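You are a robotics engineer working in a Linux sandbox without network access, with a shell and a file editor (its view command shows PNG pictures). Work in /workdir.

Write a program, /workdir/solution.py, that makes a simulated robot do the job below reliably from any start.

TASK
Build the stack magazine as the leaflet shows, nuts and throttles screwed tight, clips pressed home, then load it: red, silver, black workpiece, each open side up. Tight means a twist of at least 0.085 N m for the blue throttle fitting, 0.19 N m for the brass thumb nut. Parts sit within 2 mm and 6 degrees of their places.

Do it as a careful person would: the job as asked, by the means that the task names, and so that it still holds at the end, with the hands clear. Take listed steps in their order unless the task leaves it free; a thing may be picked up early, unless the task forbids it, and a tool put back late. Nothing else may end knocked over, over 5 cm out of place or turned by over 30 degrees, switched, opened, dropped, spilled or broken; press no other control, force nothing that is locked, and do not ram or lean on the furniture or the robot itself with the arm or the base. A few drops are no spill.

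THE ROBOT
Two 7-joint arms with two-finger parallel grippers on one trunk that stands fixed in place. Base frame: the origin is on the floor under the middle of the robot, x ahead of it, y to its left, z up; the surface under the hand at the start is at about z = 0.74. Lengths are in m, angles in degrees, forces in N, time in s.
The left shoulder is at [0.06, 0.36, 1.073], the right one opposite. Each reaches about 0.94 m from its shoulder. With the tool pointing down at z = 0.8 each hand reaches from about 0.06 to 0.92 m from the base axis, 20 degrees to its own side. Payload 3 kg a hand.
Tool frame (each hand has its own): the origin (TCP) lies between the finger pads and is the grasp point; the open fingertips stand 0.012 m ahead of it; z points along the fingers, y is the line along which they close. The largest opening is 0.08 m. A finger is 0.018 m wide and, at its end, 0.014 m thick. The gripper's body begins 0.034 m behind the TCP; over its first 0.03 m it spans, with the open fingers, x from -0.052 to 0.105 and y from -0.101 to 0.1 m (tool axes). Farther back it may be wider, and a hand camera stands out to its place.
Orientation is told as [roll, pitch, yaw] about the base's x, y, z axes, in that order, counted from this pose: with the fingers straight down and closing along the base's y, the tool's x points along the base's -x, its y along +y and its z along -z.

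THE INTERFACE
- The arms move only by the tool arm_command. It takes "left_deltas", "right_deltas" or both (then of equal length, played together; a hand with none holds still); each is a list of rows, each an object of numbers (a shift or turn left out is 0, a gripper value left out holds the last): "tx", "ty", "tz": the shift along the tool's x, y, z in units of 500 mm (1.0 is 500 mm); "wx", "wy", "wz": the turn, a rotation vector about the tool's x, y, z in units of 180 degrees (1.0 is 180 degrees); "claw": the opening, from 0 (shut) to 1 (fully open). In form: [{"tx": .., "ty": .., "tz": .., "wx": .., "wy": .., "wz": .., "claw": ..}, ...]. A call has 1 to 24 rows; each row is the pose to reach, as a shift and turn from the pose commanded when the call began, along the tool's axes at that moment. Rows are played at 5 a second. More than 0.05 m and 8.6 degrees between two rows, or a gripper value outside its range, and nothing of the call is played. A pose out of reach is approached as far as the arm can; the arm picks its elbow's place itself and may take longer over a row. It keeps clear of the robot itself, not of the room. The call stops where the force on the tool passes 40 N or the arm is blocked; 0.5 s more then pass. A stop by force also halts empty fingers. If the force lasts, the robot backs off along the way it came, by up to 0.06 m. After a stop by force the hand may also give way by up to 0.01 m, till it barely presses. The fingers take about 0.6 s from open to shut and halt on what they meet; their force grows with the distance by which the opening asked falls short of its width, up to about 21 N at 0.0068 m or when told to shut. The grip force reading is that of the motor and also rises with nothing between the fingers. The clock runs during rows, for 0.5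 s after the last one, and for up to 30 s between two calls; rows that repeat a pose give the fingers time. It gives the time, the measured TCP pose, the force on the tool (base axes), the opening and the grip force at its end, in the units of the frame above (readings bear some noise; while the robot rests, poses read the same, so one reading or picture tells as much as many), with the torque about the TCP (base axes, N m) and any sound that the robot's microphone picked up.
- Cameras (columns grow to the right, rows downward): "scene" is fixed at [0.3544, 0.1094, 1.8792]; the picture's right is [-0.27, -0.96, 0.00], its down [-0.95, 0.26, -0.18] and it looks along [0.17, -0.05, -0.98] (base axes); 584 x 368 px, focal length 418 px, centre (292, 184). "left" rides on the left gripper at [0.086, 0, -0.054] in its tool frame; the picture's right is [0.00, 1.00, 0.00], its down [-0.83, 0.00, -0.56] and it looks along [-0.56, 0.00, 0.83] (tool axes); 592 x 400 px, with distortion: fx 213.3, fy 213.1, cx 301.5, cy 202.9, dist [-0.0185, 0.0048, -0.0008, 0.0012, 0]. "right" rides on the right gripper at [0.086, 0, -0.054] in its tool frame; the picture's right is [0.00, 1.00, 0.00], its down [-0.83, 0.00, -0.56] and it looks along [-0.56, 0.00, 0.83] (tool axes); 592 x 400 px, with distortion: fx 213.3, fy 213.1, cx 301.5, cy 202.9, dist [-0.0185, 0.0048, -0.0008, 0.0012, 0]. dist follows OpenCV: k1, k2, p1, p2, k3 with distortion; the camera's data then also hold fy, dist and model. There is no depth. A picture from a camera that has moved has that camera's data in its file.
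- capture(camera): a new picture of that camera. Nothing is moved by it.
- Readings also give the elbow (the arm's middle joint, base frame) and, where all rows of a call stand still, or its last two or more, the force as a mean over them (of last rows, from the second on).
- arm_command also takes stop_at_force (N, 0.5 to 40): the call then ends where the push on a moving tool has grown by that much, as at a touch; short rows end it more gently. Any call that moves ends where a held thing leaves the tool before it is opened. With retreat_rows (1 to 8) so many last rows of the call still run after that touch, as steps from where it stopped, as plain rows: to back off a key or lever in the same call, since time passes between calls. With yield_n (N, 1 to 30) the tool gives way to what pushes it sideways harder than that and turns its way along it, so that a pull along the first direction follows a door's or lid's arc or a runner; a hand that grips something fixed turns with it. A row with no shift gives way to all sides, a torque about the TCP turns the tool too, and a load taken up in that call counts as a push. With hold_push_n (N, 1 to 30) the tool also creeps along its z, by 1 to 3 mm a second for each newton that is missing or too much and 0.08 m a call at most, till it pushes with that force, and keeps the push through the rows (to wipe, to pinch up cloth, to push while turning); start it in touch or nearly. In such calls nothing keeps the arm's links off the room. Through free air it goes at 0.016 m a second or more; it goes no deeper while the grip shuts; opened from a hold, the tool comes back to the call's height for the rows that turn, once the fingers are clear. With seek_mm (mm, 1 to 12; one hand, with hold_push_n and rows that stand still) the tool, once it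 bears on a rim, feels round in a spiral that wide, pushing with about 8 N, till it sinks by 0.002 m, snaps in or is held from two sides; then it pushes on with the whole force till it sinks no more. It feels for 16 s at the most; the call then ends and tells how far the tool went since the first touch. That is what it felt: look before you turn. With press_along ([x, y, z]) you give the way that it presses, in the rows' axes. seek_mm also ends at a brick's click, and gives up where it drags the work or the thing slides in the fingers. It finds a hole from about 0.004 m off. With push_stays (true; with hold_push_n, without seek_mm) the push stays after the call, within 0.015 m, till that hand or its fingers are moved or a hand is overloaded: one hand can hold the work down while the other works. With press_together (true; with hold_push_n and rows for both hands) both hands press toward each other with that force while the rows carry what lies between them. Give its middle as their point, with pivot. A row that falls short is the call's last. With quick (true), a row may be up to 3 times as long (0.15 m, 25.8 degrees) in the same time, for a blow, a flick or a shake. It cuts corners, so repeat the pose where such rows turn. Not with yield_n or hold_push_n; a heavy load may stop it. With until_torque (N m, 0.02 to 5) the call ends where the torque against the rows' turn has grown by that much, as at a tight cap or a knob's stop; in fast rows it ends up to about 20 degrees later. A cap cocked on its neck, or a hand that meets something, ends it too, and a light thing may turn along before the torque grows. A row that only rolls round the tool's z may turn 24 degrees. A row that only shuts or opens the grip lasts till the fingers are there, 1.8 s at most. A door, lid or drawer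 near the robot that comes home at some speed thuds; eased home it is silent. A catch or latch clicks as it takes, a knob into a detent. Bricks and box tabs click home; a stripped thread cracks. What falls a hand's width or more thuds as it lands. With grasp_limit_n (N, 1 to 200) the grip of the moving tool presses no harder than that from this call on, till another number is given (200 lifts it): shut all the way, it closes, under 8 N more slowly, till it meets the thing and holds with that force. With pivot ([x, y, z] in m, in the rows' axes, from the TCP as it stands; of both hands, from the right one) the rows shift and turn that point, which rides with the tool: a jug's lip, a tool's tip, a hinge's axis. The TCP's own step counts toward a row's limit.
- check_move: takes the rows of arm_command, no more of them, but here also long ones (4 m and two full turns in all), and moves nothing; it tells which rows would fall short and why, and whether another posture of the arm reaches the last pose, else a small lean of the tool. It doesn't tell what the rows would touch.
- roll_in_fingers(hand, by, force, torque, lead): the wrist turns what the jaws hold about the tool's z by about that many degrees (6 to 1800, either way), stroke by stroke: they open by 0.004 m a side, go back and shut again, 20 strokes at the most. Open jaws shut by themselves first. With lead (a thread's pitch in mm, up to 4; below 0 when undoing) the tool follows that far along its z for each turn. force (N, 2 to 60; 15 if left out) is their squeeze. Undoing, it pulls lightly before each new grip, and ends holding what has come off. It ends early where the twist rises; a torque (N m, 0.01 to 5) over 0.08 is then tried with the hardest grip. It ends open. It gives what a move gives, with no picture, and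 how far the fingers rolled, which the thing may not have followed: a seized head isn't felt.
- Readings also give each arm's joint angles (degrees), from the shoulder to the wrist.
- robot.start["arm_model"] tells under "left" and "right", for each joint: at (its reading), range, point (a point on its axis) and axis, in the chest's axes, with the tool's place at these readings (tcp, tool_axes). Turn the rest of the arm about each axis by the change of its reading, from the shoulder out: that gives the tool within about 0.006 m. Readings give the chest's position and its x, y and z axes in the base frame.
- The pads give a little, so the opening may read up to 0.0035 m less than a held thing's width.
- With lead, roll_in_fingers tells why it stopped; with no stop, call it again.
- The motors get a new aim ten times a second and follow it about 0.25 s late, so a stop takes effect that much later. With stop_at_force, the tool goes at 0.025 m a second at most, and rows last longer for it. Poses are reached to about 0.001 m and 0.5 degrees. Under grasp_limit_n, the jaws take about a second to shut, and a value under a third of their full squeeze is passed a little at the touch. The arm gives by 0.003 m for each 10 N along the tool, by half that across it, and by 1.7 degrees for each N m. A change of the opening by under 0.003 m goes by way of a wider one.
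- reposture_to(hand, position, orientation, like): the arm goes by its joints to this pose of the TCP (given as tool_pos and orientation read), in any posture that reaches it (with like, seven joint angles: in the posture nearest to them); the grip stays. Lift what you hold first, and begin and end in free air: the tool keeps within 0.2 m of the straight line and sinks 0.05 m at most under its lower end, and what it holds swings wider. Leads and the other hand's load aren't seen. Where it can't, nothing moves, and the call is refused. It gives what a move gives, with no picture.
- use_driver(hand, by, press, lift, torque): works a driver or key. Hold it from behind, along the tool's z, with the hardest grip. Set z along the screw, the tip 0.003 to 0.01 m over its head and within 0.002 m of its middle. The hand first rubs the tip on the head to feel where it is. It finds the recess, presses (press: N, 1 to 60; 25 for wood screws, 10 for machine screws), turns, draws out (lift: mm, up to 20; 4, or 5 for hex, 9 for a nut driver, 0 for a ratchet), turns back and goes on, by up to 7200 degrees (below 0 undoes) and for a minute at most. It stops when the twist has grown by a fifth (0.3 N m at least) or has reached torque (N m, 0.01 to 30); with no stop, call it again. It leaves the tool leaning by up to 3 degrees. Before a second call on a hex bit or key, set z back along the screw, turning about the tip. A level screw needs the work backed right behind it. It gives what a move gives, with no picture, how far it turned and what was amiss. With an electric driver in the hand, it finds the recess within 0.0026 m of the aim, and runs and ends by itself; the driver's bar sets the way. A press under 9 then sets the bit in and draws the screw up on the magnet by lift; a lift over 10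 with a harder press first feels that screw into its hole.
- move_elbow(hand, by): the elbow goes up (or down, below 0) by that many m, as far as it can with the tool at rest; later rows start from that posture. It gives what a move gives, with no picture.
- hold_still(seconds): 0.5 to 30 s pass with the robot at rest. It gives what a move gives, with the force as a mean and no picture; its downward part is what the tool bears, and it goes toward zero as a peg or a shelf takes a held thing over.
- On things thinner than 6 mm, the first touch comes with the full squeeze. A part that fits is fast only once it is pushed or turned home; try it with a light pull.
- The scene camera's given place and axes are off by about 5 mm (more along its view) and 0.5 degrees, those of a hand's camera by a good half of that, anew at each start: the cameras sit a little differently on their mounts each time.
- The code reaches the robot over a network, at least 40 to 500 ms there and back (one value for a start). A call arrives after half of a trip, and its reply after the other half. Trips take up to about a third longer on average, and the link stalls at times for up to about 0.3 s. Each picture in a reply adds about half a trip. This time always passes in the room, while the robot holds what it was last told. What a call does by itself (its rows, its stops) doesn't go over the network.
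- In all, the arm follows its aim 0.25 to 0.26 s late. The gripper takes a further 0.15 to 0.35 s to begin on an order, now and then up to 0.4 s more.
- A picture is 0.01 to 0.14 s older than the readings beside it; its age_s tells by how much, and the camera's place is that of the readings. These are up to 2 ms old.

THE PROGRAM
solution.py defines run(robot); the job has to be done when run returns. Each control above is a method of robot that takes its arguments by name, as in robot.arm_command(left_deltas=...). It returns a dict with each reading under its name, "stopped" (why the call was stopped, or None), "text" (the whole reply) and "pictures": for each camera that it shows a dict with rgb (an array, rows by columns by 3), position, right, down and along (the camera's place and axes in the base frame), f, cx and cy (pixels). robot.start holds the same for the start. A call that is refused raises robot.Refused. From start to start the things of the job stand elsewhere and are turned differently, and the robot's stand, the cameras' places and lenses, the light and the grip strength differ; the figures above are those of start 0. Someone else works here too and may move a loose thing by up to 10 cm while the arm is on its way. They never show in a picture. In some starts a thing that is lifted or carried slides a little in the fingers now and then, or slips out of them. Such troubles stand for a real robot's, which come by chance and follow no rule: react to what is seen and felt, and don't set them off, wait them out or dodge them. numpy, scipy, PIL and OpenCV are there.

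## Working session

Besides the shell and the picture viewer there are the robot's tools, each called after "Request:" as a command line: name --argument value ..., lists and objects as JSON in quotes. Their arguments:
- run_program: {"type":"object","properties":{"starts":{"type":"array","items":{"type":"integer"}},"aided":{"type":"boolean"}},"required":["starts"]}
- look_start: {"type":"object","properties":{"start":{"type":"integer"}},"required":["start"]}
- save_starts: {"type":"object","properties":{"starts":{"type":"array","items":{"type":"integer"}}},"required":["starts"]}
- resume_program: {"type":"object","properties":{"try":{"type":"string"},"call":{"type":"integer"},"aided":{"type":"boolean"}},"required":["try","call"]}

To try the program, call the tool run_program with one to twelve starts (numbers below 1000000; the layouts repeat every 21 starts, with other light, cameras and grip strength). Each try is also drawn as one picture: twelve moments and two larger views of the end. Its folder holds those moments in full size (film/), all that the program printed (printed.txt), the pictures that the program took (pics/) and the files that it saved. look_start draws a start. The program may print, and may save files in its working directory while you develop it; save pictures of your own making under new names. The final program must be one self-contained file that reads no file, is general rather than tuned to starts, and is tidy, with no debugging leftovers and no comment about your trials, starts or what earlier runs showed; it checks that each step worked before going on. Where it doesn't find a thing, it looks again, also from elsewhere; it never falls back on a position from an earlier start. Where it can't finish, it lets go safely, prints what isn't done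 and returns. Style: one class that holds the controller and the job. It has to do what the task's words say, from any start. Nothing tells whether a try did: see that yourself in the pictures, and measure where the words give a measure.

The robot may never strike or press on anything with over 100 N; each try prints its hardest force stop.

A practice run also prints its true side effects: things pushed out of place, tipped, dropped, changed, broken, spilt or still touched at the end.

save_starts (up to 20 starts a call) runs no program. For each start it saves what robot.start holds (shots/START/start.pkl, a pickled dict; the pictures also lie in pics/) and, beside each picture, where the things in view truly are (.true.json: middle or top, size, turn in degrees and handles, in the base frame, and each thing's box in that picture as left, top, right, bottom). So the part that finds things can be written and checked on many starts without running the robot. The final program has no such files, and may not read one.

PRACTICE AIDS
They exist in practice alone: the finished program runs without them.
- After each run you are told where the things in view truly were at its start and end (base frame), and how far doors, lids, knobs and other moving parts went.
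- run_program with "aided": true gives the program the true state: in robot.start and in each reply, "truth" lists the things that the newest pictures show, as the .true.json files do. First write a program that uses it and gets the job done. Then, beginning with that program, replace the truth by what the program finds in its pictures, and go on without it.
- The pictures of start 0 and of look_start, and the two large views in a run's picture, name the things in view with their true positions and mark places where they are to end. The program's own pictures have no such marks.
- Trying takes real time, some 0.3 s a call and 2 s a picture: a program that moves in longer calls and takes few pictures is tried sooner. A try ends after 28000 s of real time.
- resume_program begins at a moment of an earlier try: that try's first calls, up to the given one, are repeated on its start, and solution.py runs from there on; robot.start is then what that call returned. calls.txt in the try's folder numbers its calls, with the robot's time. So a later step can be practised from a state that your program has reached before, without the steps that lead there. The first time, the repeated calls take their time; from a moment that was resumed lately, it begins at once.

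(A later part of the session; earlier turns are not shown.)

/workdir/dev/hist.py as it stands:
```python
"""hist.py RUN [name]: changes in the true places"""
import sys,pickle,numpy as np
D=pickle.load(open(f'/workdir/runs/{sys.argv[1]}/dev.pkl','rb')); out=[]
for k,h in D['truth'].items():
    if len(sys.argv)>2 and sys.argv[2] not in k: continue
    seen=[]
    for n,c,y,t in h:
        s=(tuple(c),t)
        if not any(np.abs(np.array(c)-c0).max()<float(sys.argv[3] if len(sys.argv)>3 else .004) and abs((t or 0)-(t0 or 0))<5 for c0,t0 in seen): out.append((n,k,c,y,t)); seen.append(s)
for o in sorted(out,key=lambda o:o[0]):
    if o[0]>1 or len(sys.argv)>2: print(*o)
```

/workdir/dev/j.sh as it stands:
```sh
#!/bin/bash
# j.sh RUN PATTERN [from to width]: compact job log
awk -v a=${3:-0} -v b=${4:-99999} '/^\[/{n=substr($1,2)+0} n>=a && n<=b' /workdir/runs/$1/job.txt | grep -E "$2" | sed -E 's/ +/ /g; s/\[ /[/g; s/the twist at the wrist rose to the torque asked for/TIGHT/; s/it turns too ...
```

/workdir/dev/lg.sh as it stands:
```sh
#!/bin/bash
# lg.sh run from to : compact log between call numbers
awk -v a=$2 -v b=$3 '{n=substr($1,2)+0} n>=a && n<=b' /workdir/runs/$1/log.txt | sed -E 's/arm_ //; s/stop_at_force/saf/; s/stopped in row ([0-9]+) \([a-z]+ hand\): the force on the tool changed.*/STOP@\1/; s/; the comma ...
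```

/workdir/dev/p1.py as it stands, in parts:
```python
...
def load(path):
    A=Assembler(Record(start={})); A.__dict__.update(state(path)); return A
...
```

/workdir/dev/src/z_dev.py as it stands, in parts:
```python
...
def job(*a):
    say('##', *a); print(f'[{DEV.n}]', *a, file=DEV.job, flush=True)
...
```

```bash
cd /workdir/dev; ./j.sh 026_start72 . 231 254 200; ./lg.sh 026_start72 235 253 250; python hist.py 026_start72 link 2>&1 | head -20;  python hist.py 026_start72 pin 2>&1 | head -20
```

```text
[231] plate plate s0.55 c0.96 d [0. 0.8 0. -0. -0. 0.2]
[231] inspect throttle s0.66 c0.77 d [0. -0.2 0.1 0.2 0.2 0. ]
[231] == 7 pin t=706
[231] plan pin [512. -27.6 740. ] 0 r lean 20 x 0 cost 7
[235] see pin s0.76 c0.71 d [-0.3 -0.9 -0. 0. 0. 0. ]
[240] picked gap 12.4
[242] held pin s0.60 c0.97 #5 d [-4.6 0.4 0.8 0.4 8.3 -0. ]
[242] plate plate s0.57 c0.95 d [0.1 -0.6 0. 0. 0. -0.2]
[242] base cylinder s0.67 c0.97 d [-0.8 -0. 0. 0. -0. 0.1]
[244] held pin s0.64 c0.91 d [-0.4 0.1 0. 0.1 0.4 -0. ]
[244] plate plate s0.51 c0.97 #1 d [0.4 0.4 0. 0. 0. -0.1]
[244] base cylinder s0.56 c0.95 d [-1.2 0.1 0. 0. -0. 0.1]
[248] heard snap
[249] seek [[.0013, .0026, -0.0159]] sank
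[249] release off [2.2 2. 0.8]
[253] plate plate s0.60 c0.93 d [-0. -0.6 -0. 0. -0. 0. ]
[253] inspect pin s0.26 c.00 d [0.2 -0.9 -0.7 0.5 0. -0. ]
[253] !! mount the pin did not stay in its place
[253] == 7 pin t=766
[235] ## see pin s0.76 c0.71 d [-0.3 -0.9 -0. 0. 0. 0. ]
[236] 725s r 3 saf: 10,gap: 25.0 at [513.1 -31. 803. ] [0. -20.1 75.1] F [-0.5,-0.1,-0.3] M [-0.03,-0.02,-0.01] gap 24.5 0.0 | q 
[237] 727s r 5 saf: 6 at [510.7 -28.2 780.7] [-0.1 -19.8 74.9] F [-0.7,0.1,-0.1] M [0.0,-0.02,0.02] gap 24.5 0.0 | q 
[238] 728s r 3 saf: 6 at [512.5 -28.5 774.8] [-0.1 -19.8 74.9] F [-0.4,-0.5,-0.9] M [0.0,0.02,-0.01] gap 24.5 0.0 | q 
[239] 730s r 1 gap: 0.0 at [512.2 -28.3 774.8] [0. -20.1 74.9] F [0.1,0.0,0.6] M [0.0,0.0,-0.02] gap 12.4 40.4 | q 
[240] 731s r 3 at [512.3 -28.4 798.4] [0. -20.1 74.9] F [0.4,-0.3,0.3] M [0.0,0.0,-0.02] gap 12.4 40.1 | q 
[240] ## picked gap 12.4
[241] 735s r 14 at [698.7 2.7 827.8] [0.2 -20. 75.4] F [0.1,0.4,0.3] M [0.03,-0.02,-0.02] gap 12.4 40.2 | q [31,46,-3,91,32,34,-72]
[242] ## held pin s0.60 c0.97 #5 d [-4.6 0.4 0.8 0.4 8.3 -0. ]
[242] ## plate plate s0.57 c0.95 d [0.1 -0.6 0. 0. 0. -0.2]
[242] ## base cylinder s0.67 c0.97 d [-0.8 -0. 0. 0. -0. 0.1]
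[243] 738s r 2 at [699.4 3.2 830.4] [-0.8 -28.4 75.5] F [-0.3,-0.4,1.0] M [0.04,-0.02,0.01] gap 12.4 39.9 | q 
[244] ## held pin s0.64 c0.91 d [-0.4 0.1 0. 0.1 0.4 -0. ]
[244] ## plate plate s0.51 c0.97 #1 d [0.4 0.4 0. 0. 0. -0.1]
[244] ## base cylinder s0.56 c0.95 d [-1.2 0.1 0. 0. -0. 0.1]
[245] 742s r 4 saf: 8 at [698.1 5.1 818.3] [-0.6 -28.7 75.4] F [-0.5,-0.6,0.1] M [0.01,0.01,0.0] gap 12.4 39.6 | q 
[246] 744s r 4 saf: 8 at [699.8 2.6 812.4] [-0.5 -28.7 75.4] F [-0.1,-0.3,0.0] M [-0.01,-0.02,0.02] gap 12.4 40.3 | q 
[247] 745s r 9 saf: 5 at [699.8 2.9 809.1] [-0.6 -28.8 75.4] F [0.3,0.3,0.6] M [0.03,-0.01,0.0] gap 12.4 40.2 STOP@4
[248] 747s r 3 hold_push_n: 10 at [700.1 3.1 808.8] [-0.6 -29.1 75.5] F [-3.9,-1.2,10.1] M [-0.03,0.12,0.03] gap 12.4 40.2 heard: snap | q [23,47,7,93,41,25,-84]
[248] ## heard snap
[249] 761s r 3 hold_push_n: 10,seek_mm: 3 at [701.5 5.6 792.7] [-2.5 -30.5 75.5] F [0.7,0.7,1.2] M [0.03,0.02,-0.02] gap 12.4 40.2 went [0.0013,0.0026,-0.0159] stopped in row 3 (right hand): it sank and bears again,or is held from two sides
[249] ## seek [[0.0013,0.0026,-0.0159]] it sank and bears again,or is held from two sides; the comm 
[249] ## release off [2.2 2. 0.8]
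[250] 763s r 1 gap: 21.4 at [701.6 5.7 792. ] [-2.5 -30.5 75.6] F [0.3,0.0,-0.2] M [-0.05,-0.01,0.03] gap 21.5 0.2 | q 
[251] 764s r 4 at [702.3 7.1 822. ] [-2.5 -30.5 75.5] F [0.8,0.6,-0.2] M [0.0,0.02,0.0] gap 21.5 0.1 | q 
[252] 766s r 3 gap: 80.0 at [700.5 4.9 852.2] [-2.7 -30.6 75.5] F [-0.3,0.0,-0.1] M [0.03,0.0,0.0] gap 80.0 0.0 | q 
[253] ## plate plate s0.60 c0.93 d [-0. -0.6 -0. 0. -0. 0. ]
[253] ## inspect pin s0.26 c0.00 d [0.2 -0.9 -0.7 0.5 0. -0. ]
[253] ## !! mount the pin did not stay in its place
[253] ## == 7 pin t=766
1 orange link pin [0.512, -0.027, 0.756] -61.0 0
240 orange link pin [0.513, -0.027, 0.78] -61.0 0
241 orange link pin [0.699, 0.004, 0.81] -60.0 0
243 orange link pin [0.701, 0.007, 0.812] -60.0 8
245 orange link pin [0.699, 0.009, 0.8] -60.0 9
246 orange link pin [0.701, 0.006, 0.794] -60.0 9
249 orange link pin [0.704, 0.013, 0.777] -55.0 28
250 orange link pin [0.766, 0.002, 0.748] -5.0 76
251 orange link pin [0.855, 0.025, 0.747] -6.0 90
1 orange link pin [0.512, -0.027, 0.756] -61.0 0
240 orange link pin [0.513, -0.027, 0.78] -61.0 0
241 orange link pin [0.699, 0.004, 0.81] -60.0 0
243 orange link pin [0.701, 0.007, 0.812] -60.0 8
245 orange link pin [0.699, 0.009, 0.8] -60.0 9
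246 orange link pin [0.701, 0.006, 0.794] -60.0 9
249 orange link pin [0.704, 0.013, 0.777] -55.0 28
250 orange link pin [0.766, 0.002, 0.748] -5.0 76
251 orange link pin [0.855, 0.025, 0.747] -6.0 90
```

```bash
cd /workdir/dev; cat off.py sv.py hist.py; ls ../runs/026_start72 | head -40
```

```text
"""offline helpers for runs made with the dev harness"""
import sys,pickle,zlib,time,os
os.chdir('/workdir/dev')
for f in('a_geom','b_see','c_plan','d_job'): exec(open(f'src/{f}.py').read())
np.set_printoptions(suppress=True,linewidth=200,precision=2)
def mm(T): return untwist(T)*[1e3,1e3,1e3,57.296,57.296,57.296]
def loadrun(run,label=True,only=None):
    D=pickle.load(open(f'../runs/{run}/dev.pkl','rb')); V=[]
    for d in D['views']:
        if only is not None and d['n'] not in only: continue
        im=np.float32(cv2.imdecode(d['png'],1)); fx,fy,cx,cy,dist=d['intr']
        v=Record(n=d['n'],hand=d['hand'],tool=d['tool'],mount=D['mounts'][d['hand']],gap=d['gap'],image=im,level=float(np.median(im)),fx=fx,fy=fy,cx=cx,cy=cy,dist=dist,parts=d['parts'])
        if label: label_colours(v,D['tones'][v.hand])
        V.append(v)
    return D,V
def state(path): return pickle.loads(zlib.decompress(open('../runs/'+path,'rb').read()))
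def draw(v,parts=(),s=2,crop=None,gain=None):
    g=gain or 235/np.percentile(v.image,99.5)
    im=cv2.resize(np.uint8(np.clip(v.image*g,0,255)),None,fx=s,fy=s,interpolation=cv2.INTER_CUBIC)
    for name,F in parts:
        sh=SHAPES[name] if isinstance(name,str) else name
        seen=inv(camera(v))@F; eye=inv(seen)[:3,3]
        if norm(eye)>.6: continue
        P,_,_=outline(sh,eye,max(.001,.012*norm(eye))); P=P[~hidden(sh,eye,P)]; L=apply(seen,P); L=L[L[:,2]>.02]
        for x,y in (project(v,L)+.5)*s-.5:
            if 0<=x<im.shape[1]-1 and 0<=y<im.shape[0]-1: im[int(round(y)),int(round(x))]=(255,0,255)
    if crop: im=im[crop[1]*s:crop[3]*s,crop[0]*s:crop[2]*s]
    cv2.putText(im,str(getattr(v,'n','')),(3,14),0,.5,(255,255,0),1)
    return im
def mont(name,ims,cols):
    h=max(i.shape[0] for i in ims); w=max(i.shape[1] for i in ims); rows=-(-len(ims)//cols)
    M=np.zeros((rows*h,cols*w,3),np.uint8)
    for k,i in enumerate(ims): M[k//cols*h:k//cols*h+i.shape[0],k%cols*w:k%cols*w+i.shape[1]]=i
    cv2.imwrite(f'/workdir/v/{name}.png',M[...,::-1])
"""sv.py RUN:n[:x0,y0,x1,y1[:scale]] ... : views with the believed parts drawn in -> v/m.png"""
from off import *
ims=[]
for a in sys.argv[1:]:
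    f=a.split(':'); n=int(f[1]); D=pickle.load(open(f'../runs/{f[0]}/dev.pkl','rb'))
    d=min(D['views'],key=lambda d:abs(d['n']-n)); _,V=loadrun(f[0],only=[d['n']]); v=V[0]
    P=[(assembly([s for s in LEAFLET[:d['done']] if not s.fall]) if nm=='plate' else nm,F) for nm,F in v.parts]
    crop=tuple(map(int,f[2].split(','))) if len(f)>2 and f[2] else None
    ims.append(draw(v,[] if len(f)>4 else P,int(f[3]) if len(f)>3 else 1,crop))
mont('m',ims,min(len(ims),2 if ims[0].shape[1]>450 else 3 if ims[0].shape[1]>320 else 4))
"""hist.py RUN [name]: changes in the true places"""
import sys,pickle,numpy as np
D=pickle.load(open(f'/workdir/runs/{sys.argv[1]}/dev.pkl','rb')); out=[]
for k,h in D['truth'].items():
    if len(sys.argv)>2 and sys.argv[2] not in k: continue
    seen=[]
    for n,c,y,t in h:
        s=(tuple(c),t)
        if not any(np.abs(np.array(c)-c0).max()<float(sys.argv[3] if len(sys.argv)>3 else .004) and abs((t or 0)-(t0 or 0))<5 for c0,t0 in seen): out.append((n,k,c,y,t)); seen.append(s)
for o in sorted(out,key=lambda o:o[0]):
    if o[0]>1 or len(sys.argv)>2: print(*o)
calls.txt
ck_112.pkz
ck_129.pkz
ck_172.pkz
ck_231.pkz
ck_253.pkz
ck_264.pkz
ck_32.pkz
ck_51.pkz
ck_69.pkz
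ck_90.pkz
dev.pkl
film
film.png
job.txt
log.txt
pics
printed.txt
solution.py
```

```bash
cd /workdir/dev; export OMP_NUM_THREADS=1 OPENBLAS_NUM_THREADS=1; python sv.py 026_start72:242:220,200,380,360:4 026_start72:242:220,200,380,360:4:raw; ./j.sh 026_start72 'pop|snap|!' 100 250
```

```text
[125] heard snap
[131] !unseen throttle s0.14 c0.05 #1 d [-0.4 29. 0. 0. -0. -0. ]
[131] !not picked gap 80.1
[137] !located throttle [495.9 140.4 748.4] -102 tilt 88 ['[495.9 140.4 748.4] -102 tilt 88 m0.71 s0.56 c0.70', '[491.6 127.3 772.3] -42 tilt 179 m0.7
[189] heard pop
[248] heard snap
```

View /workdir/v/m.png

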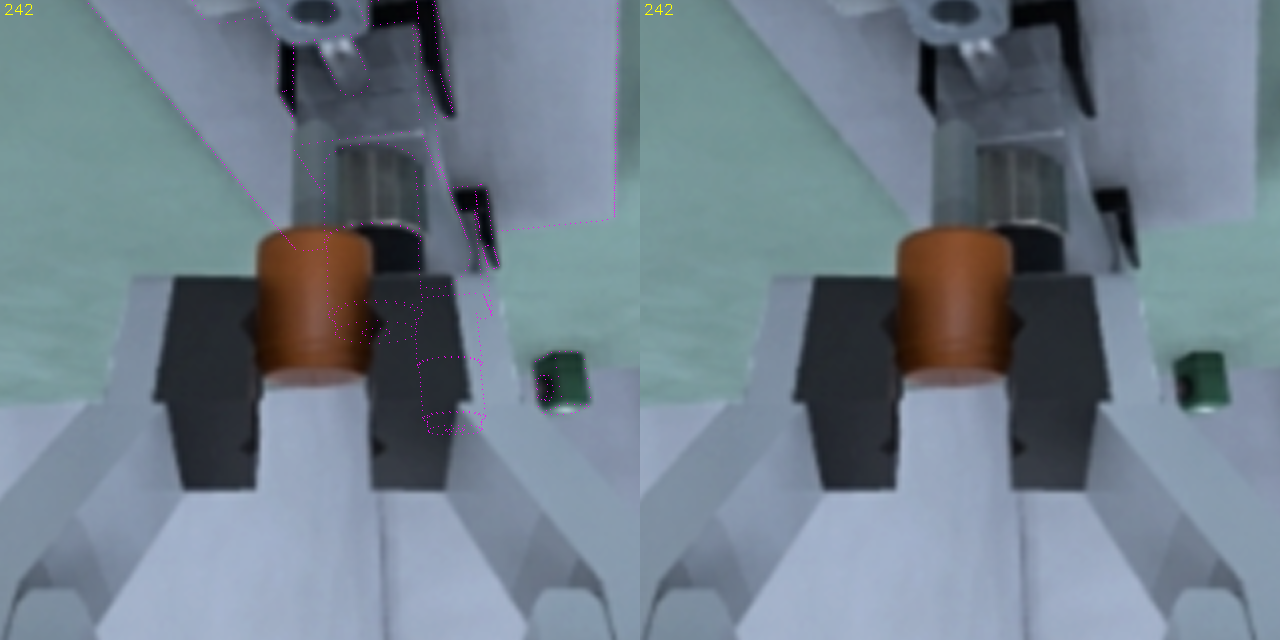

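```bash
cd /workdir/runs; for r in 020_* 021_* 026_*; do grep -E "held" $r/job.txt | sed -E 's/\[ +/[/g; s/ +/ /g' | awk -v r=$r '{line=$0; n=split($0,a,"d \\["); split(a[n],d," "); if (d[5]>2.5||d[5]<-2.5||d[1]>2.5||d[1]<-2.5||d[3]>2.5||d[3]<-2.5) print r, line}'; done | cut -c1-130; for r in 020_* 021_* 026_*; do grep -c held $r/job.txt; done | paste -sd+ | bc
```

```text
020_start23 [78] held rail s0.78 c0.98 d [-0. 0.5 -2.7 -0.1 -0.4 -0.1]
020_start24 [112] seek [[-0.0016, -0.0009, -0.0001]] it sank and bears again, or is held from two sides; the comm 
020_start24 [163] seek [[-0.0022, -0.0008, -0.027]] it sank and bears again, or is held from two sides; the comm 
020_start24 [186] seek [[-0.0001, -0.0002, -0.0038]] it sank and bears again, or is held from two sides; the comm snap
020_start24 [231] seek [[0.0008, -0.0002, -0.0018]] it sank and bears again, or is held from two sides; the comm pop
020_start24 [270] held pin s0.52 c0.72 #6 d [2.7 -0.2 0.5 -0.2 -6.5 0. ]
020_start24 [276] seek [[-0.0025, -0.0003, -0.0005]] it sank and bears again, or is held from two sides; the comm 
020_start24 [376] seek [[-0.0002, -0.0001, -0.0001]] it sank and bears again, or is held from two sides; the comm 
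020_start26 [43] held rail s0.80 c0.97 d [0.8 -0.2 -4.2 0.2 -0.4 -0.2]
020_start26 [47] seek [[0.0, 0.001, -0.0193]] it sank and bears again, or is held from two sides; the comm 
020_start26 [48] seek [[0.0011, 0.0004, -0.0001]] it sank and bears again, or is held from two sides; the comm 
020_start26 [96] held rail s0.59 c0.98 #6 d [4.7 0.1 0.5 0.1 -7.9 0. ]
020_start26 [153] !! travel the right arm was held up on its way
020_start26 [156] held rail s0.52 c1.00 #2 d [-3.2 -0.4 -7. -0.6 7.7 -0.5]
020_start27 [57] seek [[-0.0026, 0.0014, 0.0]] it sank and bears again, or is held from two sides; the comm 
020_start27 [72] held rail s0.51 c0.96 #4 d [8.9 -0.1 -0.7 -0.4 0. -0.2]
020_start29 [46] seek [[-0.0057, 0.0017, -0.0003]] it sank and bears again, or is held from two sides; the comm 
020_start29 [188] seek [[-0.0003, 0.0005, -0.0008]] it sank and bears again, or is held from two sides; the comm snap
020_start29 [492] seek [[0.0015, -0.0007, 0.0005]] it sank and bears again, or is held from two sides; the comm pop
020_start33 [55] seek [[-0.0012, 0.0008, -0.0183]] it sank and bears again, or is held from two sides; the comm 
020_start36 [91] seek [[-0.0012, -0.0013, -0.0001]] it sank and bears again, or is held from two sides; the comm 
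020_start36 [271] held pin s0.59 c0.80 #6 d [2.9 -0. 1.2 0. -6.6 -0. ]
020_start36 [277] seek [[-0.0005, -0.0005, -0.0053]] it sank and bears again, or is held from two sides; the comm 
020_start36 [278] seek [[-0.0007, 0.001, -0.0085]] it sank and bears again, or is held from two sides; the comm 
020_start36 [311] seek [[-0.0003, 0.0016, -0.0009]] it sank and bears again, or is held from two sides; the comm snap
020_start36 [364] seek [[-0.0015, 0.0028, -0.0201]] it sank and bears again, or is held from two sides; the comm 
020_start36 [381] seek [[-0.0017, 0.0002, -0.0048]] it sank and bears again, or is held from two sides; the comm 
020_start37 [46] seek [[-0.0002, 0.0011, -0.0134]] it sank and bears again, or is held from two sides; the comm 
020_start37 [47] seek [[-0.0014, -0.0002, 0.0005]] it sank and bears again, or is held from two sides; the comm 
020_start37 [76] !stop stopped in row 8 (right hand): the held thing left the tool; the commanded pose is now the measured one 
020_start37 [140] held rail s0.83 c0.98 d [0.3 0.1 -3.9 0.6 -0.5 0.6]
020_start37 [180] !! travel the right arm was held up on its way
020_start37 [183] held rail s0.50 c0.98 #5 d [-4. 0.3 -1.1 0. 10.6 -0.3]
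020_start37 [237] held rail s0.56 c0.97 d [-3.1 -0.1 -0.6 0.1 0.2 -0.1]
020_start37 [243] seek [[-0.0016, 0.0018, -0.017]] it sank and bears again, or is held from two sides; the comm 
020_start39 [42] held rail s0.82 c0.99 #1 d [2. -0. -5. 0.2 -0.1 0.3]
020_start39 [46] seek [[0.0001, 0.0013, -0.0219]] it sank and bears again, or is held from two sides; the comm 
020_start39 [47] seek [[0.0004, 0.0002, -0.0021]] it sank and bears again, or is held from two sides; the comm 
020_start39 [65] !stop stopped in row 9 (left hand): the held thing left the tool; the commanded pose is now the measured one 
020_start39 [144] held rail s0.82 c0.98 d [0. 0.5 -2.7 -0. -0.3 0. ]
020_start39 [152] held rail s0.84 c0.97 d [0. 0. -3.8 0. 0.1 0. ]
020_start39 [156] seek [[-0.0012, -0.0016, -0.0007]] it sank and bears again, or is held from two sides; the comm 
020_start39 [238] held stop s0.63 c0.92 d [-0.3 1.7 -2.7 -0. -0.5 -0. ]
020_start40 [47] seek [[0.0001, -0.0031, -0.0473]] it sank and bears again, or is held from two sides; the comm 
020_start40 [61] held rail s0.71 c0.99 d [0.8 0.3 -3.3 -0.2 0.2 0.1]
020_start40 [82] seek [[0.0007, 0.0007, 0.0]] it sank and bears again, or is held from two sides; the comm 
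020_start40 [117] seek [[0.0016, -0.0006, -0.0271]] it sank and bears again, or is held from two sides; the comm 
020_start40 [139] seek [[-0.001, -0.0011, -0.0038]] it sank and bears again, or is held from two sides; the comm snap
020_start40 [242] seek [[-0.0011, 0.0004, -0.0076]] it sank and bears again, or is held from two sides; the comm 
020_start40 [412] seek [[-0.0004, -0.0002, -0.0106]] it sank and bears again, or is held from two sides; the comm 
021_start44 [47] seek [[-0.0014, 0.0001, -0.0001]] it sank and bears again, or is held from two sides; the comm 
021_start45 [60] seek [[0.0002, -0.0002, 0.0]] it sank and bears again, or is held from two sides; the comm 
021_start45 [166] seek [[0.0002, -0.0007, -0.0037]] it sank and bears again, or is held from two sides; the comm snap
021_start45 [183] seek [[-0.0024, 0.0002, 0.0004]] it sank and bears again, or is held from two sides; the comm pop
021_start45 [247] seek [[-0.0026, 0.0007, -0.0003]] it sank and bears again, or is held from two sides; the comm 
021_start45 [378] seek [[-0.0001, 0.0, -0.0002]] it sank and bears again, or is held from two sides; the comm 
021_start47 [134] seek [[0.0, -0.0001, -0.0034]] it sank and bears again, or is held from two sides; the comm snap
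021_start47 [151] seek [[0.0002, 0.0009, -0.0024]] it sank and bears again, or is held from two sides; the comm pop
021_start47 [211] seek [[-0.0014, 0.0009, 0.0]] it sank and bears again, or is held from two sides; the comm 
021_start47 [361] seek [[-0.0003, -0.0007, -0.0048]] it sank and bears again, or is held from two sides; the comm 
021_start47 [394] seek [[-0.0012, -0.0004, -0.0112]] it sank and bears again, or is held from two sides; the comm 
021_start50 [46] seek [[0.0007, -0.0003, -0.0006]] it sank and bears again, or is held from two sides; the comm 
021_start50 [79] seek [[-0.0008, -0.0005, 0.0003]] it sank and bears again, or is held from two sides; the comm 
021_start50 [110] !stop stopped in row 16 (right hand): the held thing left the tool; the commanded pose is now the measured one 
021_start50 [129] seek [[-0.0002, -0.0033, -0.0135]] it sank and bears again, or is held from two sides; the comm 
021_start50 [130] seek [[-0.003, 0.0023, -0.0105]] it sank and bears again, or is held from two sides; the comm 
021_start50 [142] !stop stopped in row 3 (left hand): the held thing left the tool; the commanded pose is now the measured one 
021_start50 [161] seek [[0.0023, 0.0011, -0.0271]] it sank and bears again, or is held from two sides; the comm 
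021_start50 [182] seek [[0.0, -0.0004, -0.0042]] it sank and bears again, or is held from two sides; the comm snap
021_start50 [251] !stop stopped in row 12 (left hand): the held thing left the tool; the commanded pose is now the measured one 
021_start50 [351] held pin s0.66 c1.00 #5 d [4.4 -0.1 2.3 0. -8.6 -0.2]
021_start50 [393] seek [[-0.0008, 0.0007, -0.0148]] it sank and bears again, or is held from two sides; the comm 
021_start54 [47] seek [[-0.0004, 0.0, -0.0001]] it sank and bears again, or is held from two sides; the comm 
021_start54 [78] seek [[-0.0013, 0.0002, 0.0]] it sank and bears again, or is held from two sides; the comm 
021_start54 [233] held sensor s0.68 c0.67 #5 d [-0. 0.1 -0.5 0.1 7.8 -0.1]
021_start54 [305] seek [[-0.0007, -0.0001, -0.0047]] it sank and bears again, or is held from two sides; the comm 
021_start54 [339] seek [[-0.0003, -0.0012, -0.0046]] it sank and bears again, or is held from two sides; the comm 
021_start57 [60] seek [[0.0006, 0.0001, -0.0001]] it sank and bears again, or is held from two sides; the comm 
021_start57 [191] seek [[-0.0007, -0.0003, 0.0001]] it sank and bears again, or is held from two sides; the comm 
021_start57 [204] roll 1.0 2 [741.9 129.5 800.1] it has come off its thread and is still held pop
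021_start57 [279] !stop stopped in row 13 (left hand): the held thing left the tool; the commanded pose is now the measured one 
021_start57 [382] held sensor s0.91 c0.71 d [-1.2 0. 0.6 -0.2 6.5 0.1]
021_start57 [410] held sensor s0.88 c0.56 #5 d [-2.4 0.2 0.9 -0.6 12.4 -0.2]
021_start57 [424] held sensor s0.85 c0.56 #5 d [-2.4 0.1 1. -0.3 12.7 -0.2]
021_start57 [438] held sensor s0.90 c0.56 #5 d [-2.1 0.1 0.8 -0.5 11.9 -0.1]
021_start57 [466] held sensor s0.89 c0.59 #5 d [-2.4 0.1 1. -0.5 12.2 -0.2]
021_start57 [485] held sensor s0.81 c0.55 #6 d [-3.3 -0. 0.8 -0. 10.8 -0.3]
021_start57 [516] held sensor s0.87 c0.70 d [-1.7 0.1 0.6 -0.2 8.4 0. ]
021_start57 [544] held sensor s0.89 c0.64 #5 d [-2.1 0.1 0.5 -0.6 11.3 -0.2]
021_start57 [563] held sensor s0.83 c0.48 #6 d [-2.4 0. -0.2 0.1 9.9 -0.2]
021_start57 [628] seek [[0.0002, 0.0045, -0.0067]] it sank and bears again, or is held from two sides; the comm 
021_start58 [79] seek [[-0.0008, -0.0006, -0.0447]] it sank and bears again, or is held from two sides; the comm 
021_start58 [153] seek [[0.0012, -0.0003, -0.0037]] it sank and bears again, or is held from two sides; the comm snap
021_start58 [210] roll 340.0 4 [742.4 16.7 797.5] it has come off its thread and is still held pop
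021_start58 [240] held pin s0.68 c0.70 #6 d [3.2 0.1 0.7 0.1 -7. -0. ]
021_start58 [246] seek [[0.0012, -0.0006, -0.0154]] it sank and bears again, or is held from two sides; the comm 
021_start58 [332] seek [[0.0002, 0.0008, -0.0003]] it sank and bears again, or is held from two sides; the comm 
021_start60 [78] seek [[0.0009, 0.0005, -0.0299]] it sank and bears again, or is held from two sides; the comm 
021_start60 [150] seek [[0.0003, 0.0004, -0.0008]] it sank and bears again, or is held from two sides; the comm snap
021_start60 [175] seek [[0.0009, 0.0002, -0.0026]] it sank and bears again, or is held from two sides; the comm pop
021_start60 [236] held throttle s0.35 c0.77 #4 d [3.9 0. -0.4 -0. 1.4 0. ]
021_start60 [276] seek [[-0.0027, 0.0022, -0.0016]] it sank and bears again, or is held from two sides; the comm pop
021_start60 [277] seek [[0.0018, -0.0023, -0.002]] it sank and bears again, or is held from two sides; the comm 
021_start60 [306] seek [[-0.0024, 0.0003, -0.0083]] it sank and bears again, or is held from two sides; the comm 
021_start61 [47] seek [[-0.0003, -0.0005, -0.0298]] it sank and bears again, or is held from two sides; the comm 
026_start65 [72] held rail s0.27 c0.65 #4 d [5.6 -0.5 2.9 0.4 0.4 -1.5]
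026_start65 [74] held rail s0.57 c0.57 #3 d [-2.6 -0.1 -2.2 0.2 -0.6 -0.3]
026_start65 [79] seek [[0.0004, 0.0027, -0.007]] it sank and bears again, or is held from two sides; the comm 
026_start65 [80] seek [[-0.0026, 0.0009, -0.007]] it sank and bears again, or is held from two sides; the comm 
026_start65 [83] held rail s0.42 c0.84 #4 d [3.7 0.3 2.3 0.1 0.5 0.3]
026_start65 [88] seek [[-0.0004, 0.0032, -0.015]] it sank and bears again, or is held from two sides; the comm 
026_start65 [116] !stop stopped in row 12 (right hand): the held thing left the tool; the commanded pose is now the measured one 
026_start66 [120] seek [[-0.0018, -0.0008, 0.0002]] it sank and bears again, or is held from two sides; the comm 
026_start66 [245] held pin s0.65 c0.76 #6 d [2.9 0. 0.6 0.1 -6.4 0. ]
026_start66 [252] seek [[-0.0029, -0.0002, -0.0006]] it sank and bears again, or is held from two sides; the comm 
026_start66 [337] seek [[-0.0014, -0.0011, -0.0023]] it sank and bears again, or is held from two sides; the comm 
026_start69 [231] !stop stopped in row 9 (right hand): the held thing left the tool; the commanded pose is now the measured one 
026_start69 [418] held red workpiece s0.55 c1.00 #1 d [0.4 0.1 -4.9 0.1 0.1 -0. ]
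026_start70 [96] seek [[-0.0005, 0.0006, -0.0073]] it sank and bears again, or is held from two sides; the comm 
026_start72 [242] held pin s0.60 c0.97 #5 d [-4.6 0.4 0.8 0.4 8.3 -0. ]
026_start72 [249] seek [[0.0013, 0.0026, -0.0159]] it sank and bears again, or is held from two sides; the comm 
026_start76 [48] seek [[-0.0024, -0.0003, -0.0034]] it sank and bears again, or is held from two sides; the comm 
026_start77 [196] seek [[-0.0014, 0.0, -0.0073]] it sank and bears again, or is held from two sides; the comm 
026_start77 [227] held sensor s0.69 c0.89 d [3.2 -0.1 -0.4 0.1 -2.6 -0.1]
026_start78 [60] seek [[-0.0016, 0.0005, 0.0]] it sank and bears again, or is held from two sides; the comm 
026_start78 [326] held reed s0.62 c0.59 #1 d [-0.2 -0. -2.8 -0. 1.6 0. ]
026_start80 [188] roll 344.0 5 [748.9 40.6 799. ] it has come off its thread and is still held pop
026_start80 [322] held nut s0.81 c0.92 #1 d [0.8 0.2 -4.1 0.2 -0.5 0. ]
026_start80 [389] seek [[-0.0003, -0.0007, -0.0106]] it sank and bears again, or is held from two sides; the comm 
026_start81 [62] !stop stopped in row 16 (left hand): the held thing left the tool; the commanded pose is now the measured one 
026_start81 [114] !stop stopped in row 10 (right hand): the held thing left the tool; the commanded pose is now the measured one 
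026_start81 [523] seek [[-0.0006, -0.0001, -0.0103]] it sank and bears again, or is held from two sides; the comm 
026_start82 [48] seek [[-0.0028, 0.0016, -0.0005]] it sank and bears again, or is held from two sides; the comm 
026_start82 [101] !stop stopped in row 12 (right hand): the held thing left the tool; the commanded pose is now the measured one 
026_start82 [147] !stop stopped in row 3 (right hand): the held thing left the tool; the commanded pose is now the measured one 
026_start82 [169] seek [[0.0008, 0.0007, -0.0001]] it sank and bears again, or is held from two sides; the comm 
026_start82 [257] seek [[-0.0003, -0.0004, -0.0036]] it sank and bears again, or is held from two sides; the comm snap
026_start82 [330] roll 340.0 4 [756.5 62.4 800.8] it has come off its thread and is still held pop
026_start82 [366] held pin s0.57 c0.76 #6 d [2.8 0.1 0.7 0.1 -6.4 -0. ]
026_start82 [373] seek [[-0.0005, -0.0001, -0.0067]] it sank and bears again, or is held from two sides; the comm 
026_start82 [571] held silver workpiece s0.41 c0.77 #6 d [3.1 0.3 -0.7 0.1 -6.5 -0. ]
026_start82 [577] held silver workpiece s0.47 c0.65 #5 d [-2.8 0.1 -0.2 -0.1 7.9 0.1]
026_start82 [593] !stop stopped in row 1 (right hand): the held thing left the tool; the commanded pose is now the measured one bash: bc: command not found
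```

```bash
cd /workdir/dev; cat > h1.py <<'EOF'
import pickle,re,glob,sys,numpy as np,collections
cnt=collections.Counter()
KEY={'pin':'pin','throttle':'throttle','nut':'nut','reed':'reed','sensor':'sensor','stop':'stop','rail':'rail','cylinder':'cylinder','pusher':'pusher','bridge':'bridge','tube':'tube','red workpiece':'red work','silver workpiece':'silver','black workpiece':'black work'}
names=set()
for r in sorted(sum((glob.glob(f'../runs/{p}_*') for p in sys.argv[1:]),[])):
    try: D=pickle.load(open(r+'/dev.pkl','rb'))
    except Exception: continue
    views={v['n']:v for v in D['views']}; names|=set(D['truth']); first=True; spot=False
    for l in open(r+'/job.txt'):
        if ' plan ' in l: spot='->' in l
        if 'picked gap' in l: first=True
        m=re.match(r'\[(\d+)\]\s+held ([a-z ]+?) s([\d.]+) c([\d.]+)\s+(#\d)?\s*d \[(.*)\]',l)
        if not m or not first or spot: continue
        first=False
        n=int(m[1]); nm=m[2]; d=np.array(m[6].split(),float); tcp=views[n]['tool'][:3,3]
        T=[t for k,h in D['truth'].items() if KEY[nm] in k for t in h if t[0]==n and np.linalg.norm(np.array(t[1])-tcp)<.08]
        if not T: continue
        t=min(T,key=lambda t:np.linalg.norm(np.array(t[1])-tcp)); cnt[nm]+=1
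        tilt=t[3] or 0; tilt=min(tilt,180-tilt)
        if tilt>=2 or abs(d[4])>2: print(r[8:],n,nm,'true',t[3],'fit',d[4],m[5] or '')
print(cnt)
EOF
python h1.py 020 021 026
```

```text
020_start24 126 stop true 2 fit 0.0 
020_start24 270 pin true 2 fit -6.5 #6
020_start24 339 reed true 3 fit 0.1 
020_start29 488 throttle true 0 fit -2.4 
020_start36 271 pin true 1 fit -6.6 #6
020_start36 326 reed true 2 fit 1.1 
020_start36 342 reed true 2 fit 1.4 
020_start37 140 rail true 177 fit -0.5 
020_start37 237 rail true 178 fit 0.2 
020_start40 289 reed true 2 fit 1.7 
020_start40 305 reed true 3 fit -0.0 
021_start45 243 pin true 0 fit -2.3 
021_start45 310 reed true 3 fit 1.0 
021_start50 125 stop true 2 fit -0.3 
021_start50 443 reed true 2 fit 2.5 
021_start50 459 reed true 2 fit 2.0 
021_start54 268 reed true 2 fit 1.6 
021_start57 170 cylinder true 4 fit 0.1 
021_start57 607 sensor true 90 fit 0.1 
021_start58 240 pin true 0 fit -7.0 #6
021_start58 278 reed true 1 fit 2.2 
021_start60 210 throttle true 2 fit -1.2 
021_start60 236 throttle true 15 fit 1.4 #4
021_start60 299 pin true 8 fit 0.9 
026_start66 245 pin true 0 fit -6.4 #6
026_start66 299 reed true 2 fit 1.9 
026_start70 328 reed true 4 fit -0.3 
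026_start72 242 pin true 0 fit 8.3 #5
026_start76 252 reed true 3 fit 1.3 
026_start77 289 reed true 0 fit 2.4 
026_start78 141 pusher true 2 fit 2.4 
026_start80 289 reed true 2 fit 2.3 
026_start81 421 reed true 2 fit 2.2 
026_start82 366 pin true 0 fit -6.4 #6
026_start82 571 silver workpiece true 0 fit -6.5 #6
Counter({'rail': 71, 'throttle': 47, 'reed': 40, 'stop': 25, 'pin': 24, 'pusher': 23, 'cylinder': 23, 'bridge': 20, 'tube': 20, 'red workpiece': 20, 'silver workpiece': 19, 'black workpiece': 19, 'sensor': 3})
```

```bash
cd /workdir/dev; export OMP_NUM_THREADS=1 OPENBLAS_NUM_THREADS=1; cat p1.py | head -40; python sv.py 026_start72:262::2
```

```text
from off import *
import glob
def topmap(A,area=(.3,1.1,-.62,.68),s=1,extra=()):
    H=A.heights(); x0,x1,y0,y1=area
    im=np.dstack([np.clip(255-H*2500,40,255)]*3).astype(np.uint8); im[A.furniture>0]=(im[A.furniture>0]*[1,.6,.6]).astype(np.uint8); im[(A.free==0)&(H==0)]=(200,200,255)
    for P,c in extra: im[cells(P)]=c
    a,b=cells(np.array([x0,y0])),cells(np.array([x1,y1]))
    im=im[a[0]:b[0],a[1]:b[1]].transpose(1,0,2)[::-1,::-1]
    return cv2.resize(np.ascontiguousarray(im),None,fx=s,fy=s,interpolation=cv2.INTER_NEAREST)
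def load(path):
    A=Assembler(Record(start={})); A.__dict__.update(state(path)); return A
if __name__=='__main__':
    mont('m',[topmap(load(p)) for p in('019_start15/ck_50.pkz','019_start16/ck_64.pkz','019_start18/ck_32.pkz','019_start19/ck_51.pkz')],2)
```

View /workdir/v/m.png

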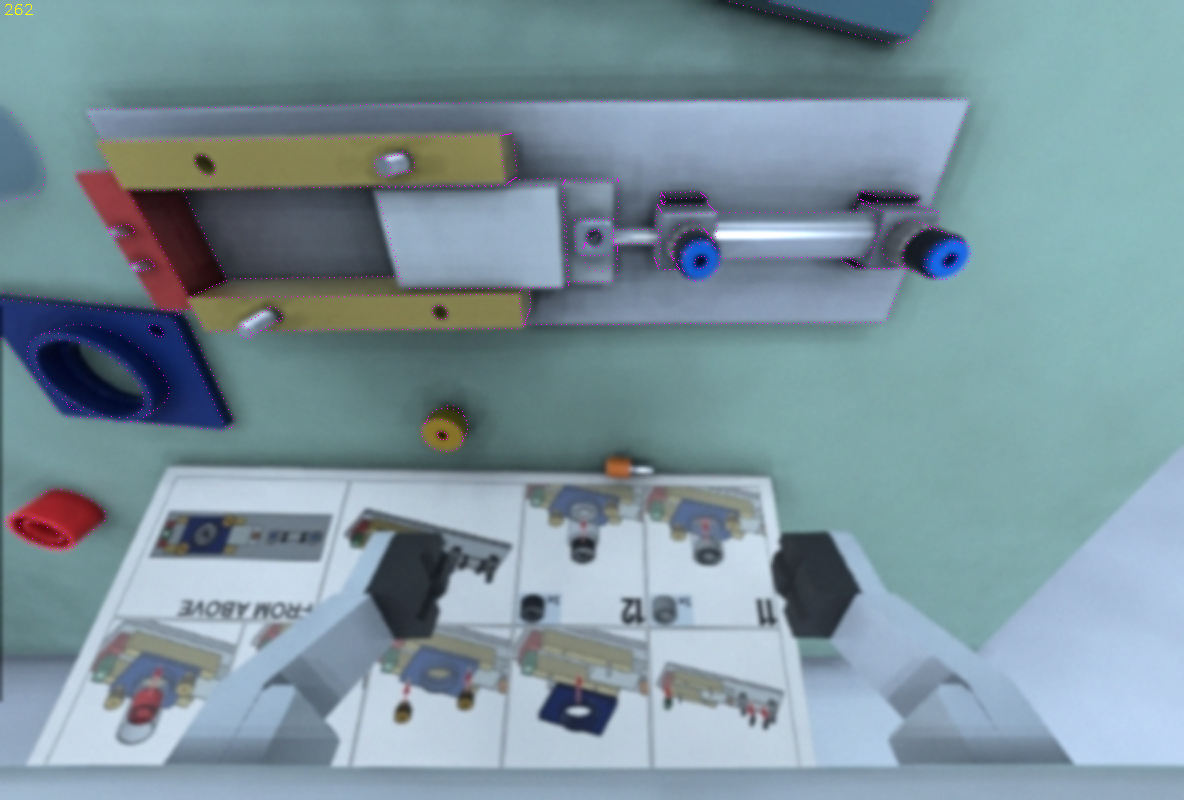

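```bash
cd /workdir/runs; for r in 026_*; do echo -n "$r: "; awk '/== /{name=$4} /pop|snap/{n=$1; s=""; if ($0~/pop/) s=s "POP"; if ($0~/snap/) s=s "snap"; printf "%s%s:%s ", n, name, s}' $r/job.txt; echo; done
```

```text
026_start65: [202]cylinder:snap [291]sensor:snap [309]reed:snap [325]reed:snap 
026_start66: [175]cylinder:snap [284]sensor:snap [302]reed:snap [318]reed:snap 
026_start69: [142]cylinder:snap [268]sensor:snap [288]reed:snap [304]reed:snap 
026_start70: [149]cylinder:snap [296]sensor:snap [315]reed:snap [331]reed:snap 
026_start72: [125]cylinder:snap [189]throttle:POP [248]pin:snap 
026_start74: [123]cylinder:snap [177]throttle:POP [191]throttle:snap [240]sensor:snap [256]reed:snap [274]reed:snap 
026_start76: [126]cylinder:snap [221]sensor:snap [239]reed:snap [255]reed:snap [256]reed:POP [263]reed:snap 
026_start77: [121]cylinder:snap [258]sensor:snap [276]reed:snap [292]reed:snap 
026_start78: [170]cylinder:snap [223]throttle:POP [232]throttle:snap [295]sensor:snap [313]reed:snap [329]reed:snap 
026_start80: [133]cylinder:snap [188]throttle:POP [198]throttle:snap [258]sensor:snap [276]reed:snap [292]reed:snap 
026_start81: [299]cylinder:snap [390]sensor:snap [408]reed:snap [424]reed:snap 
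026_start82: [257]cylinder:snap [330]throttle:POP [340]throttle:snap [406]sensor:snap [424]reed:snap [440]reed:snap 
```

```bash
cd /workdir/dev; ./j.sh 026_start72 . 172 231 130;  ./lg.sh 026_start72 184 212 190 | grep -v '##'
```

```text
[172] plate plate s0.59 c0.96 d [0.8 0.4 0. -0. -0. 0.3]
[172] inspect throttle s0.73 c0.81 d [-0.1 0.1 -0.5 -0.2 -0. -0. ]
[172] == 6 throttle t=482
[172] plan throttle [495.9 140.4 748.4] -102 tilt 88 r lean 32 x -8 cost 12
[177] see throttle s0.69 c0.77 d [-1.3 1.3 2.9 2.8 1. 0.1]
[182] picked gap 14.3
[184] held throttle s0.71 c0.66 d [-0. -0.1 -0.1 0.1 0.8 -0.2]
[184] plate plate s0.58 c0.93 d [0. -1. 0. -0. -0. -0.1]
[184] base cylinder s0.78 c1.00 d [-0.1 0. 0. -0. 0. -0.1]
[189] heard pop
[191] held throttle s0.64 c0.65 d [-0.2 -0. -0.2 0.1 0.1 -0.1]
[191] plate plate s0.51 c0.85 d [-0.1 -0.1 0. -0. -0. 0.1]
[191] base cylinder s0.30 c0.98 d [0.2 -0.1 -0. 0. 0. -0. ]
[196] seek [[0.0, -.0033, -.0007]]
[196] release off [-0.5 -2.5 4.2]
[200] plate plate s0.63 c0.95 d [0.4 0.2 0. -0. -0. 0. ]
[200] inspect throttle s0.50 c0.55 #1 d [1.8 0.1 -2.8 0.2 1.2 -0. ]
[204] plate plate s0.59 c0.89 d [0.1 0.5 0. 0. -0. -0.1]
[204] base cylinder s0.51 c0.93 #2 d [2.6 -0. 0. 0. -0.6 -0.1]
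[212] plate plate s0.57 c0.92 d [0.2 0.2 0. 0. 0. -0. ]
[212] base cylinder s0.47 c0.94 d [1.3 0.2 0.3 -0.4 0.2 0.1]
[224] roll 720.0 6 [698.8 38. 798.3]
[226] roll 303.0 4 [698.7 40.5 799.9] TIGHT
[227] roll 2.0 2 [698.8 40.7 799.8] TIGHT
[231] plate plate s0.55 c0.96 d [0. 0.8 0. -0. -0. 0.2]
[231] inspect throttle s0.66 c0.77 d [0. -0.2 0.1 0.2 0.2 0. ]
[231] == 7 pin t=706
[231] plan pin [512. -27.6 740. ] 0 r lean 20 x 0 cost 7
[185] 517s r 3 saf: 8 at [689.2 43.4 823.2] [0.4 57.1 165.8] F [0.5,1.2,0.1] M [-0.02,0.02,0.03] gap 14.2 40.2 | q 
[186] 519s r 4 saf: 8 at [689.9 42.4 817.1] [0.4 57.1 165.3] F [0.0,0.0,-0.4] M [-0.01,-0.01,0.02] gap 14.2 39.9 | q 
[187] 520s r 4 saf: 5 at [689.5 43.7 813.2] [0.3 57.1 165.3] F [0.1,-0.6,0.4] M [0.01,-0.02,0.0] gap 14.2 40.2 STOP@3
[188] 522s r 3 hold_push_n: 6 at [689.5 43.7 813.2] [0.2 57.2 165.2] F [-1.8,-1.0,6.7] M [-0.07,0.02,0.02] gap 14.2 40.3 | q 
[189] 523s r 3 saf: 15 at [688.8 43.6 817.9] [0.6 57.1 165.5] F [1.6,0.2,-1.3] M [-0.04,0.02,0.03] gap 14.2 39.6 heard: pop | q [82,70,-56,97,-25,11,-79]
[190] 525s r 3 at [689.1 42.9 834.9] [0. 56.8 165.1] F [-0.3,0.1,-1.5] M [-0.07,0.03,-0.01] gap 14.1 39.7 | q 
[192] 527s r 3 saf: 8 at [690.3 42.3 823.4] [0. 56.8 165. ] F [0.3,0.1,-1.4] M [-0.07,0.02,0.01] gap 14.2 40.0 | q 
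[193] 529s r 4 saf: 8 at [690.1 43.4 816.5] [0.6 57.4 165.9] F [0.2,-0.7,-1.9] M [-0.06,0.04,0.01] gap 14.1 40.3 | q 
[194] 531s r 4 saf: 5 at [689.4 43.2 814.3] [-0.1 57.5 165.2] F [-0.1,-0.3,-0.6] M [-0.03,0.08,0.0] gap 14.1 39.3 STOP@4
[195] 532s r 3 hold_push_n: 6 at [689.1 43.7 813. ] [0.6 57.5 165.8] F [-0.9,0.0,2.9] M [0.05,-0.05,-0.01] gap 14.1 39.9 | q 
[196] 549s r 3 hold_push_n: 6,seek_mm: 3 at [689. 40.5 812.2] [0.1 57.5 164.3] F [0.1,1.6,3.5] M [0.0,-0.05,0.05] gap 14.3 40.1 went [0.0,-0.0033,-0.0007] | q [81,70,-55,96,-27,11,-75]
[197] 551s r 1 gap: 23.3 at [689. 40.5 812.3] [0.5 57.5 164.6] F [0.1,-0.2,0.6] M [-0.01,0.01,-0.01] gap 23.0 0.0 | q 
[198] 553s r 4 at [688.6 39. 840.5] [0.5 57.4 164.6] F [0.1,-0.5,0.7] M [0.01,0.05,-0.03] gap 23.0 0.0 | q 
[199] 555s r 3 gap: 80.0 at [689.5 38.4 871.1] [0.7 57.5 164.8] F [-0.3,-0.5,-0.2] M [0.02,0.02,-0.01] gap 80.0 0.0 | q 
[201] 562s r 24 at [606.9 -419. 932.9] [-11.1 -7.6 39.9] F [0.7,-0.5,-0.9] M [-0.03,0.01,0.02] gap 80.0 0.1 | q [24,9,-29,136,4,23,-47]
[202] 565s r 11 at [581.9 -560.2 1049.8] [-0.1 0.1 0.2] F [0.6,0.0,-0.5] M [-0.04,0.02,0.0] gap 80.0 0.1 | q [16,4,-38,118,3,59,-23]
[203] 570s l 22 gap: 80.0 at [698.8 82.5 845.8] [-0.1 0.2 -75. ] F [-0.4,-1.0,0.2] M [-0.02,-0.01,-0.02] gap 79.8 0.0 | q [6,44,21,91,-19,49,-41]
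[205] 573s l 3 saf: 6,gap: 0.0 at [697.9 82.2 811.2] [-0.1 0.1 -75. ] F [-0.2,-0.1,-0.2] M [-0.04,0.05,0.02] gap 0.0 30.9 | q 
[206] 577s l 13 saf: 2 at [698.1 82.7 792.6] [0.2 -0.2 -75. ] F [-0.1,-0.2,0.7] M [-0.01,0.01,0.0] gap 0.0 30.8 STOP@12
[207] 578s l 4 hold_push_n: 4 at [698.2 83.8 792.7] [0.4 -0.3 -75.1] F [-0.4,-1.1,1.9] M [-0.04,-0.03,0.01] gap 0.0 30.8 | q 
[208] 580s l 3 hold_push_n: 12 at [698.2 83.8 792.5] [0.5 -0.2 -75. ] F [-4.7,0.0,13.0] M [0.09,0.07,0.03] gap 0.0 30.8 | q 
[209] 582s l 4 at [698.9 84.5 815.2] [0.2 -0.2 -75. ] F [-0.4,0.7,0.2] M [0.0,-0.01,-0.01] gap 0.0 30.7 | q 
[210] 583s l 3 gap: 80.0 at [697.1 85.5 846.3] [0.4 -0.3 -75. ] F [-0.3,0.0,0.0] M [0.02,-0.01,0.02] gap 79.7 0.0 | q 
[211] 585s l 3 gap: 80.0 at [698.9 83.9 846. ] [-0.2 0.3 -75. ] F [0.5,0.2,0.4] M [-0.01,-0.02,0.01] gap 79.7 0.1 | q 
```

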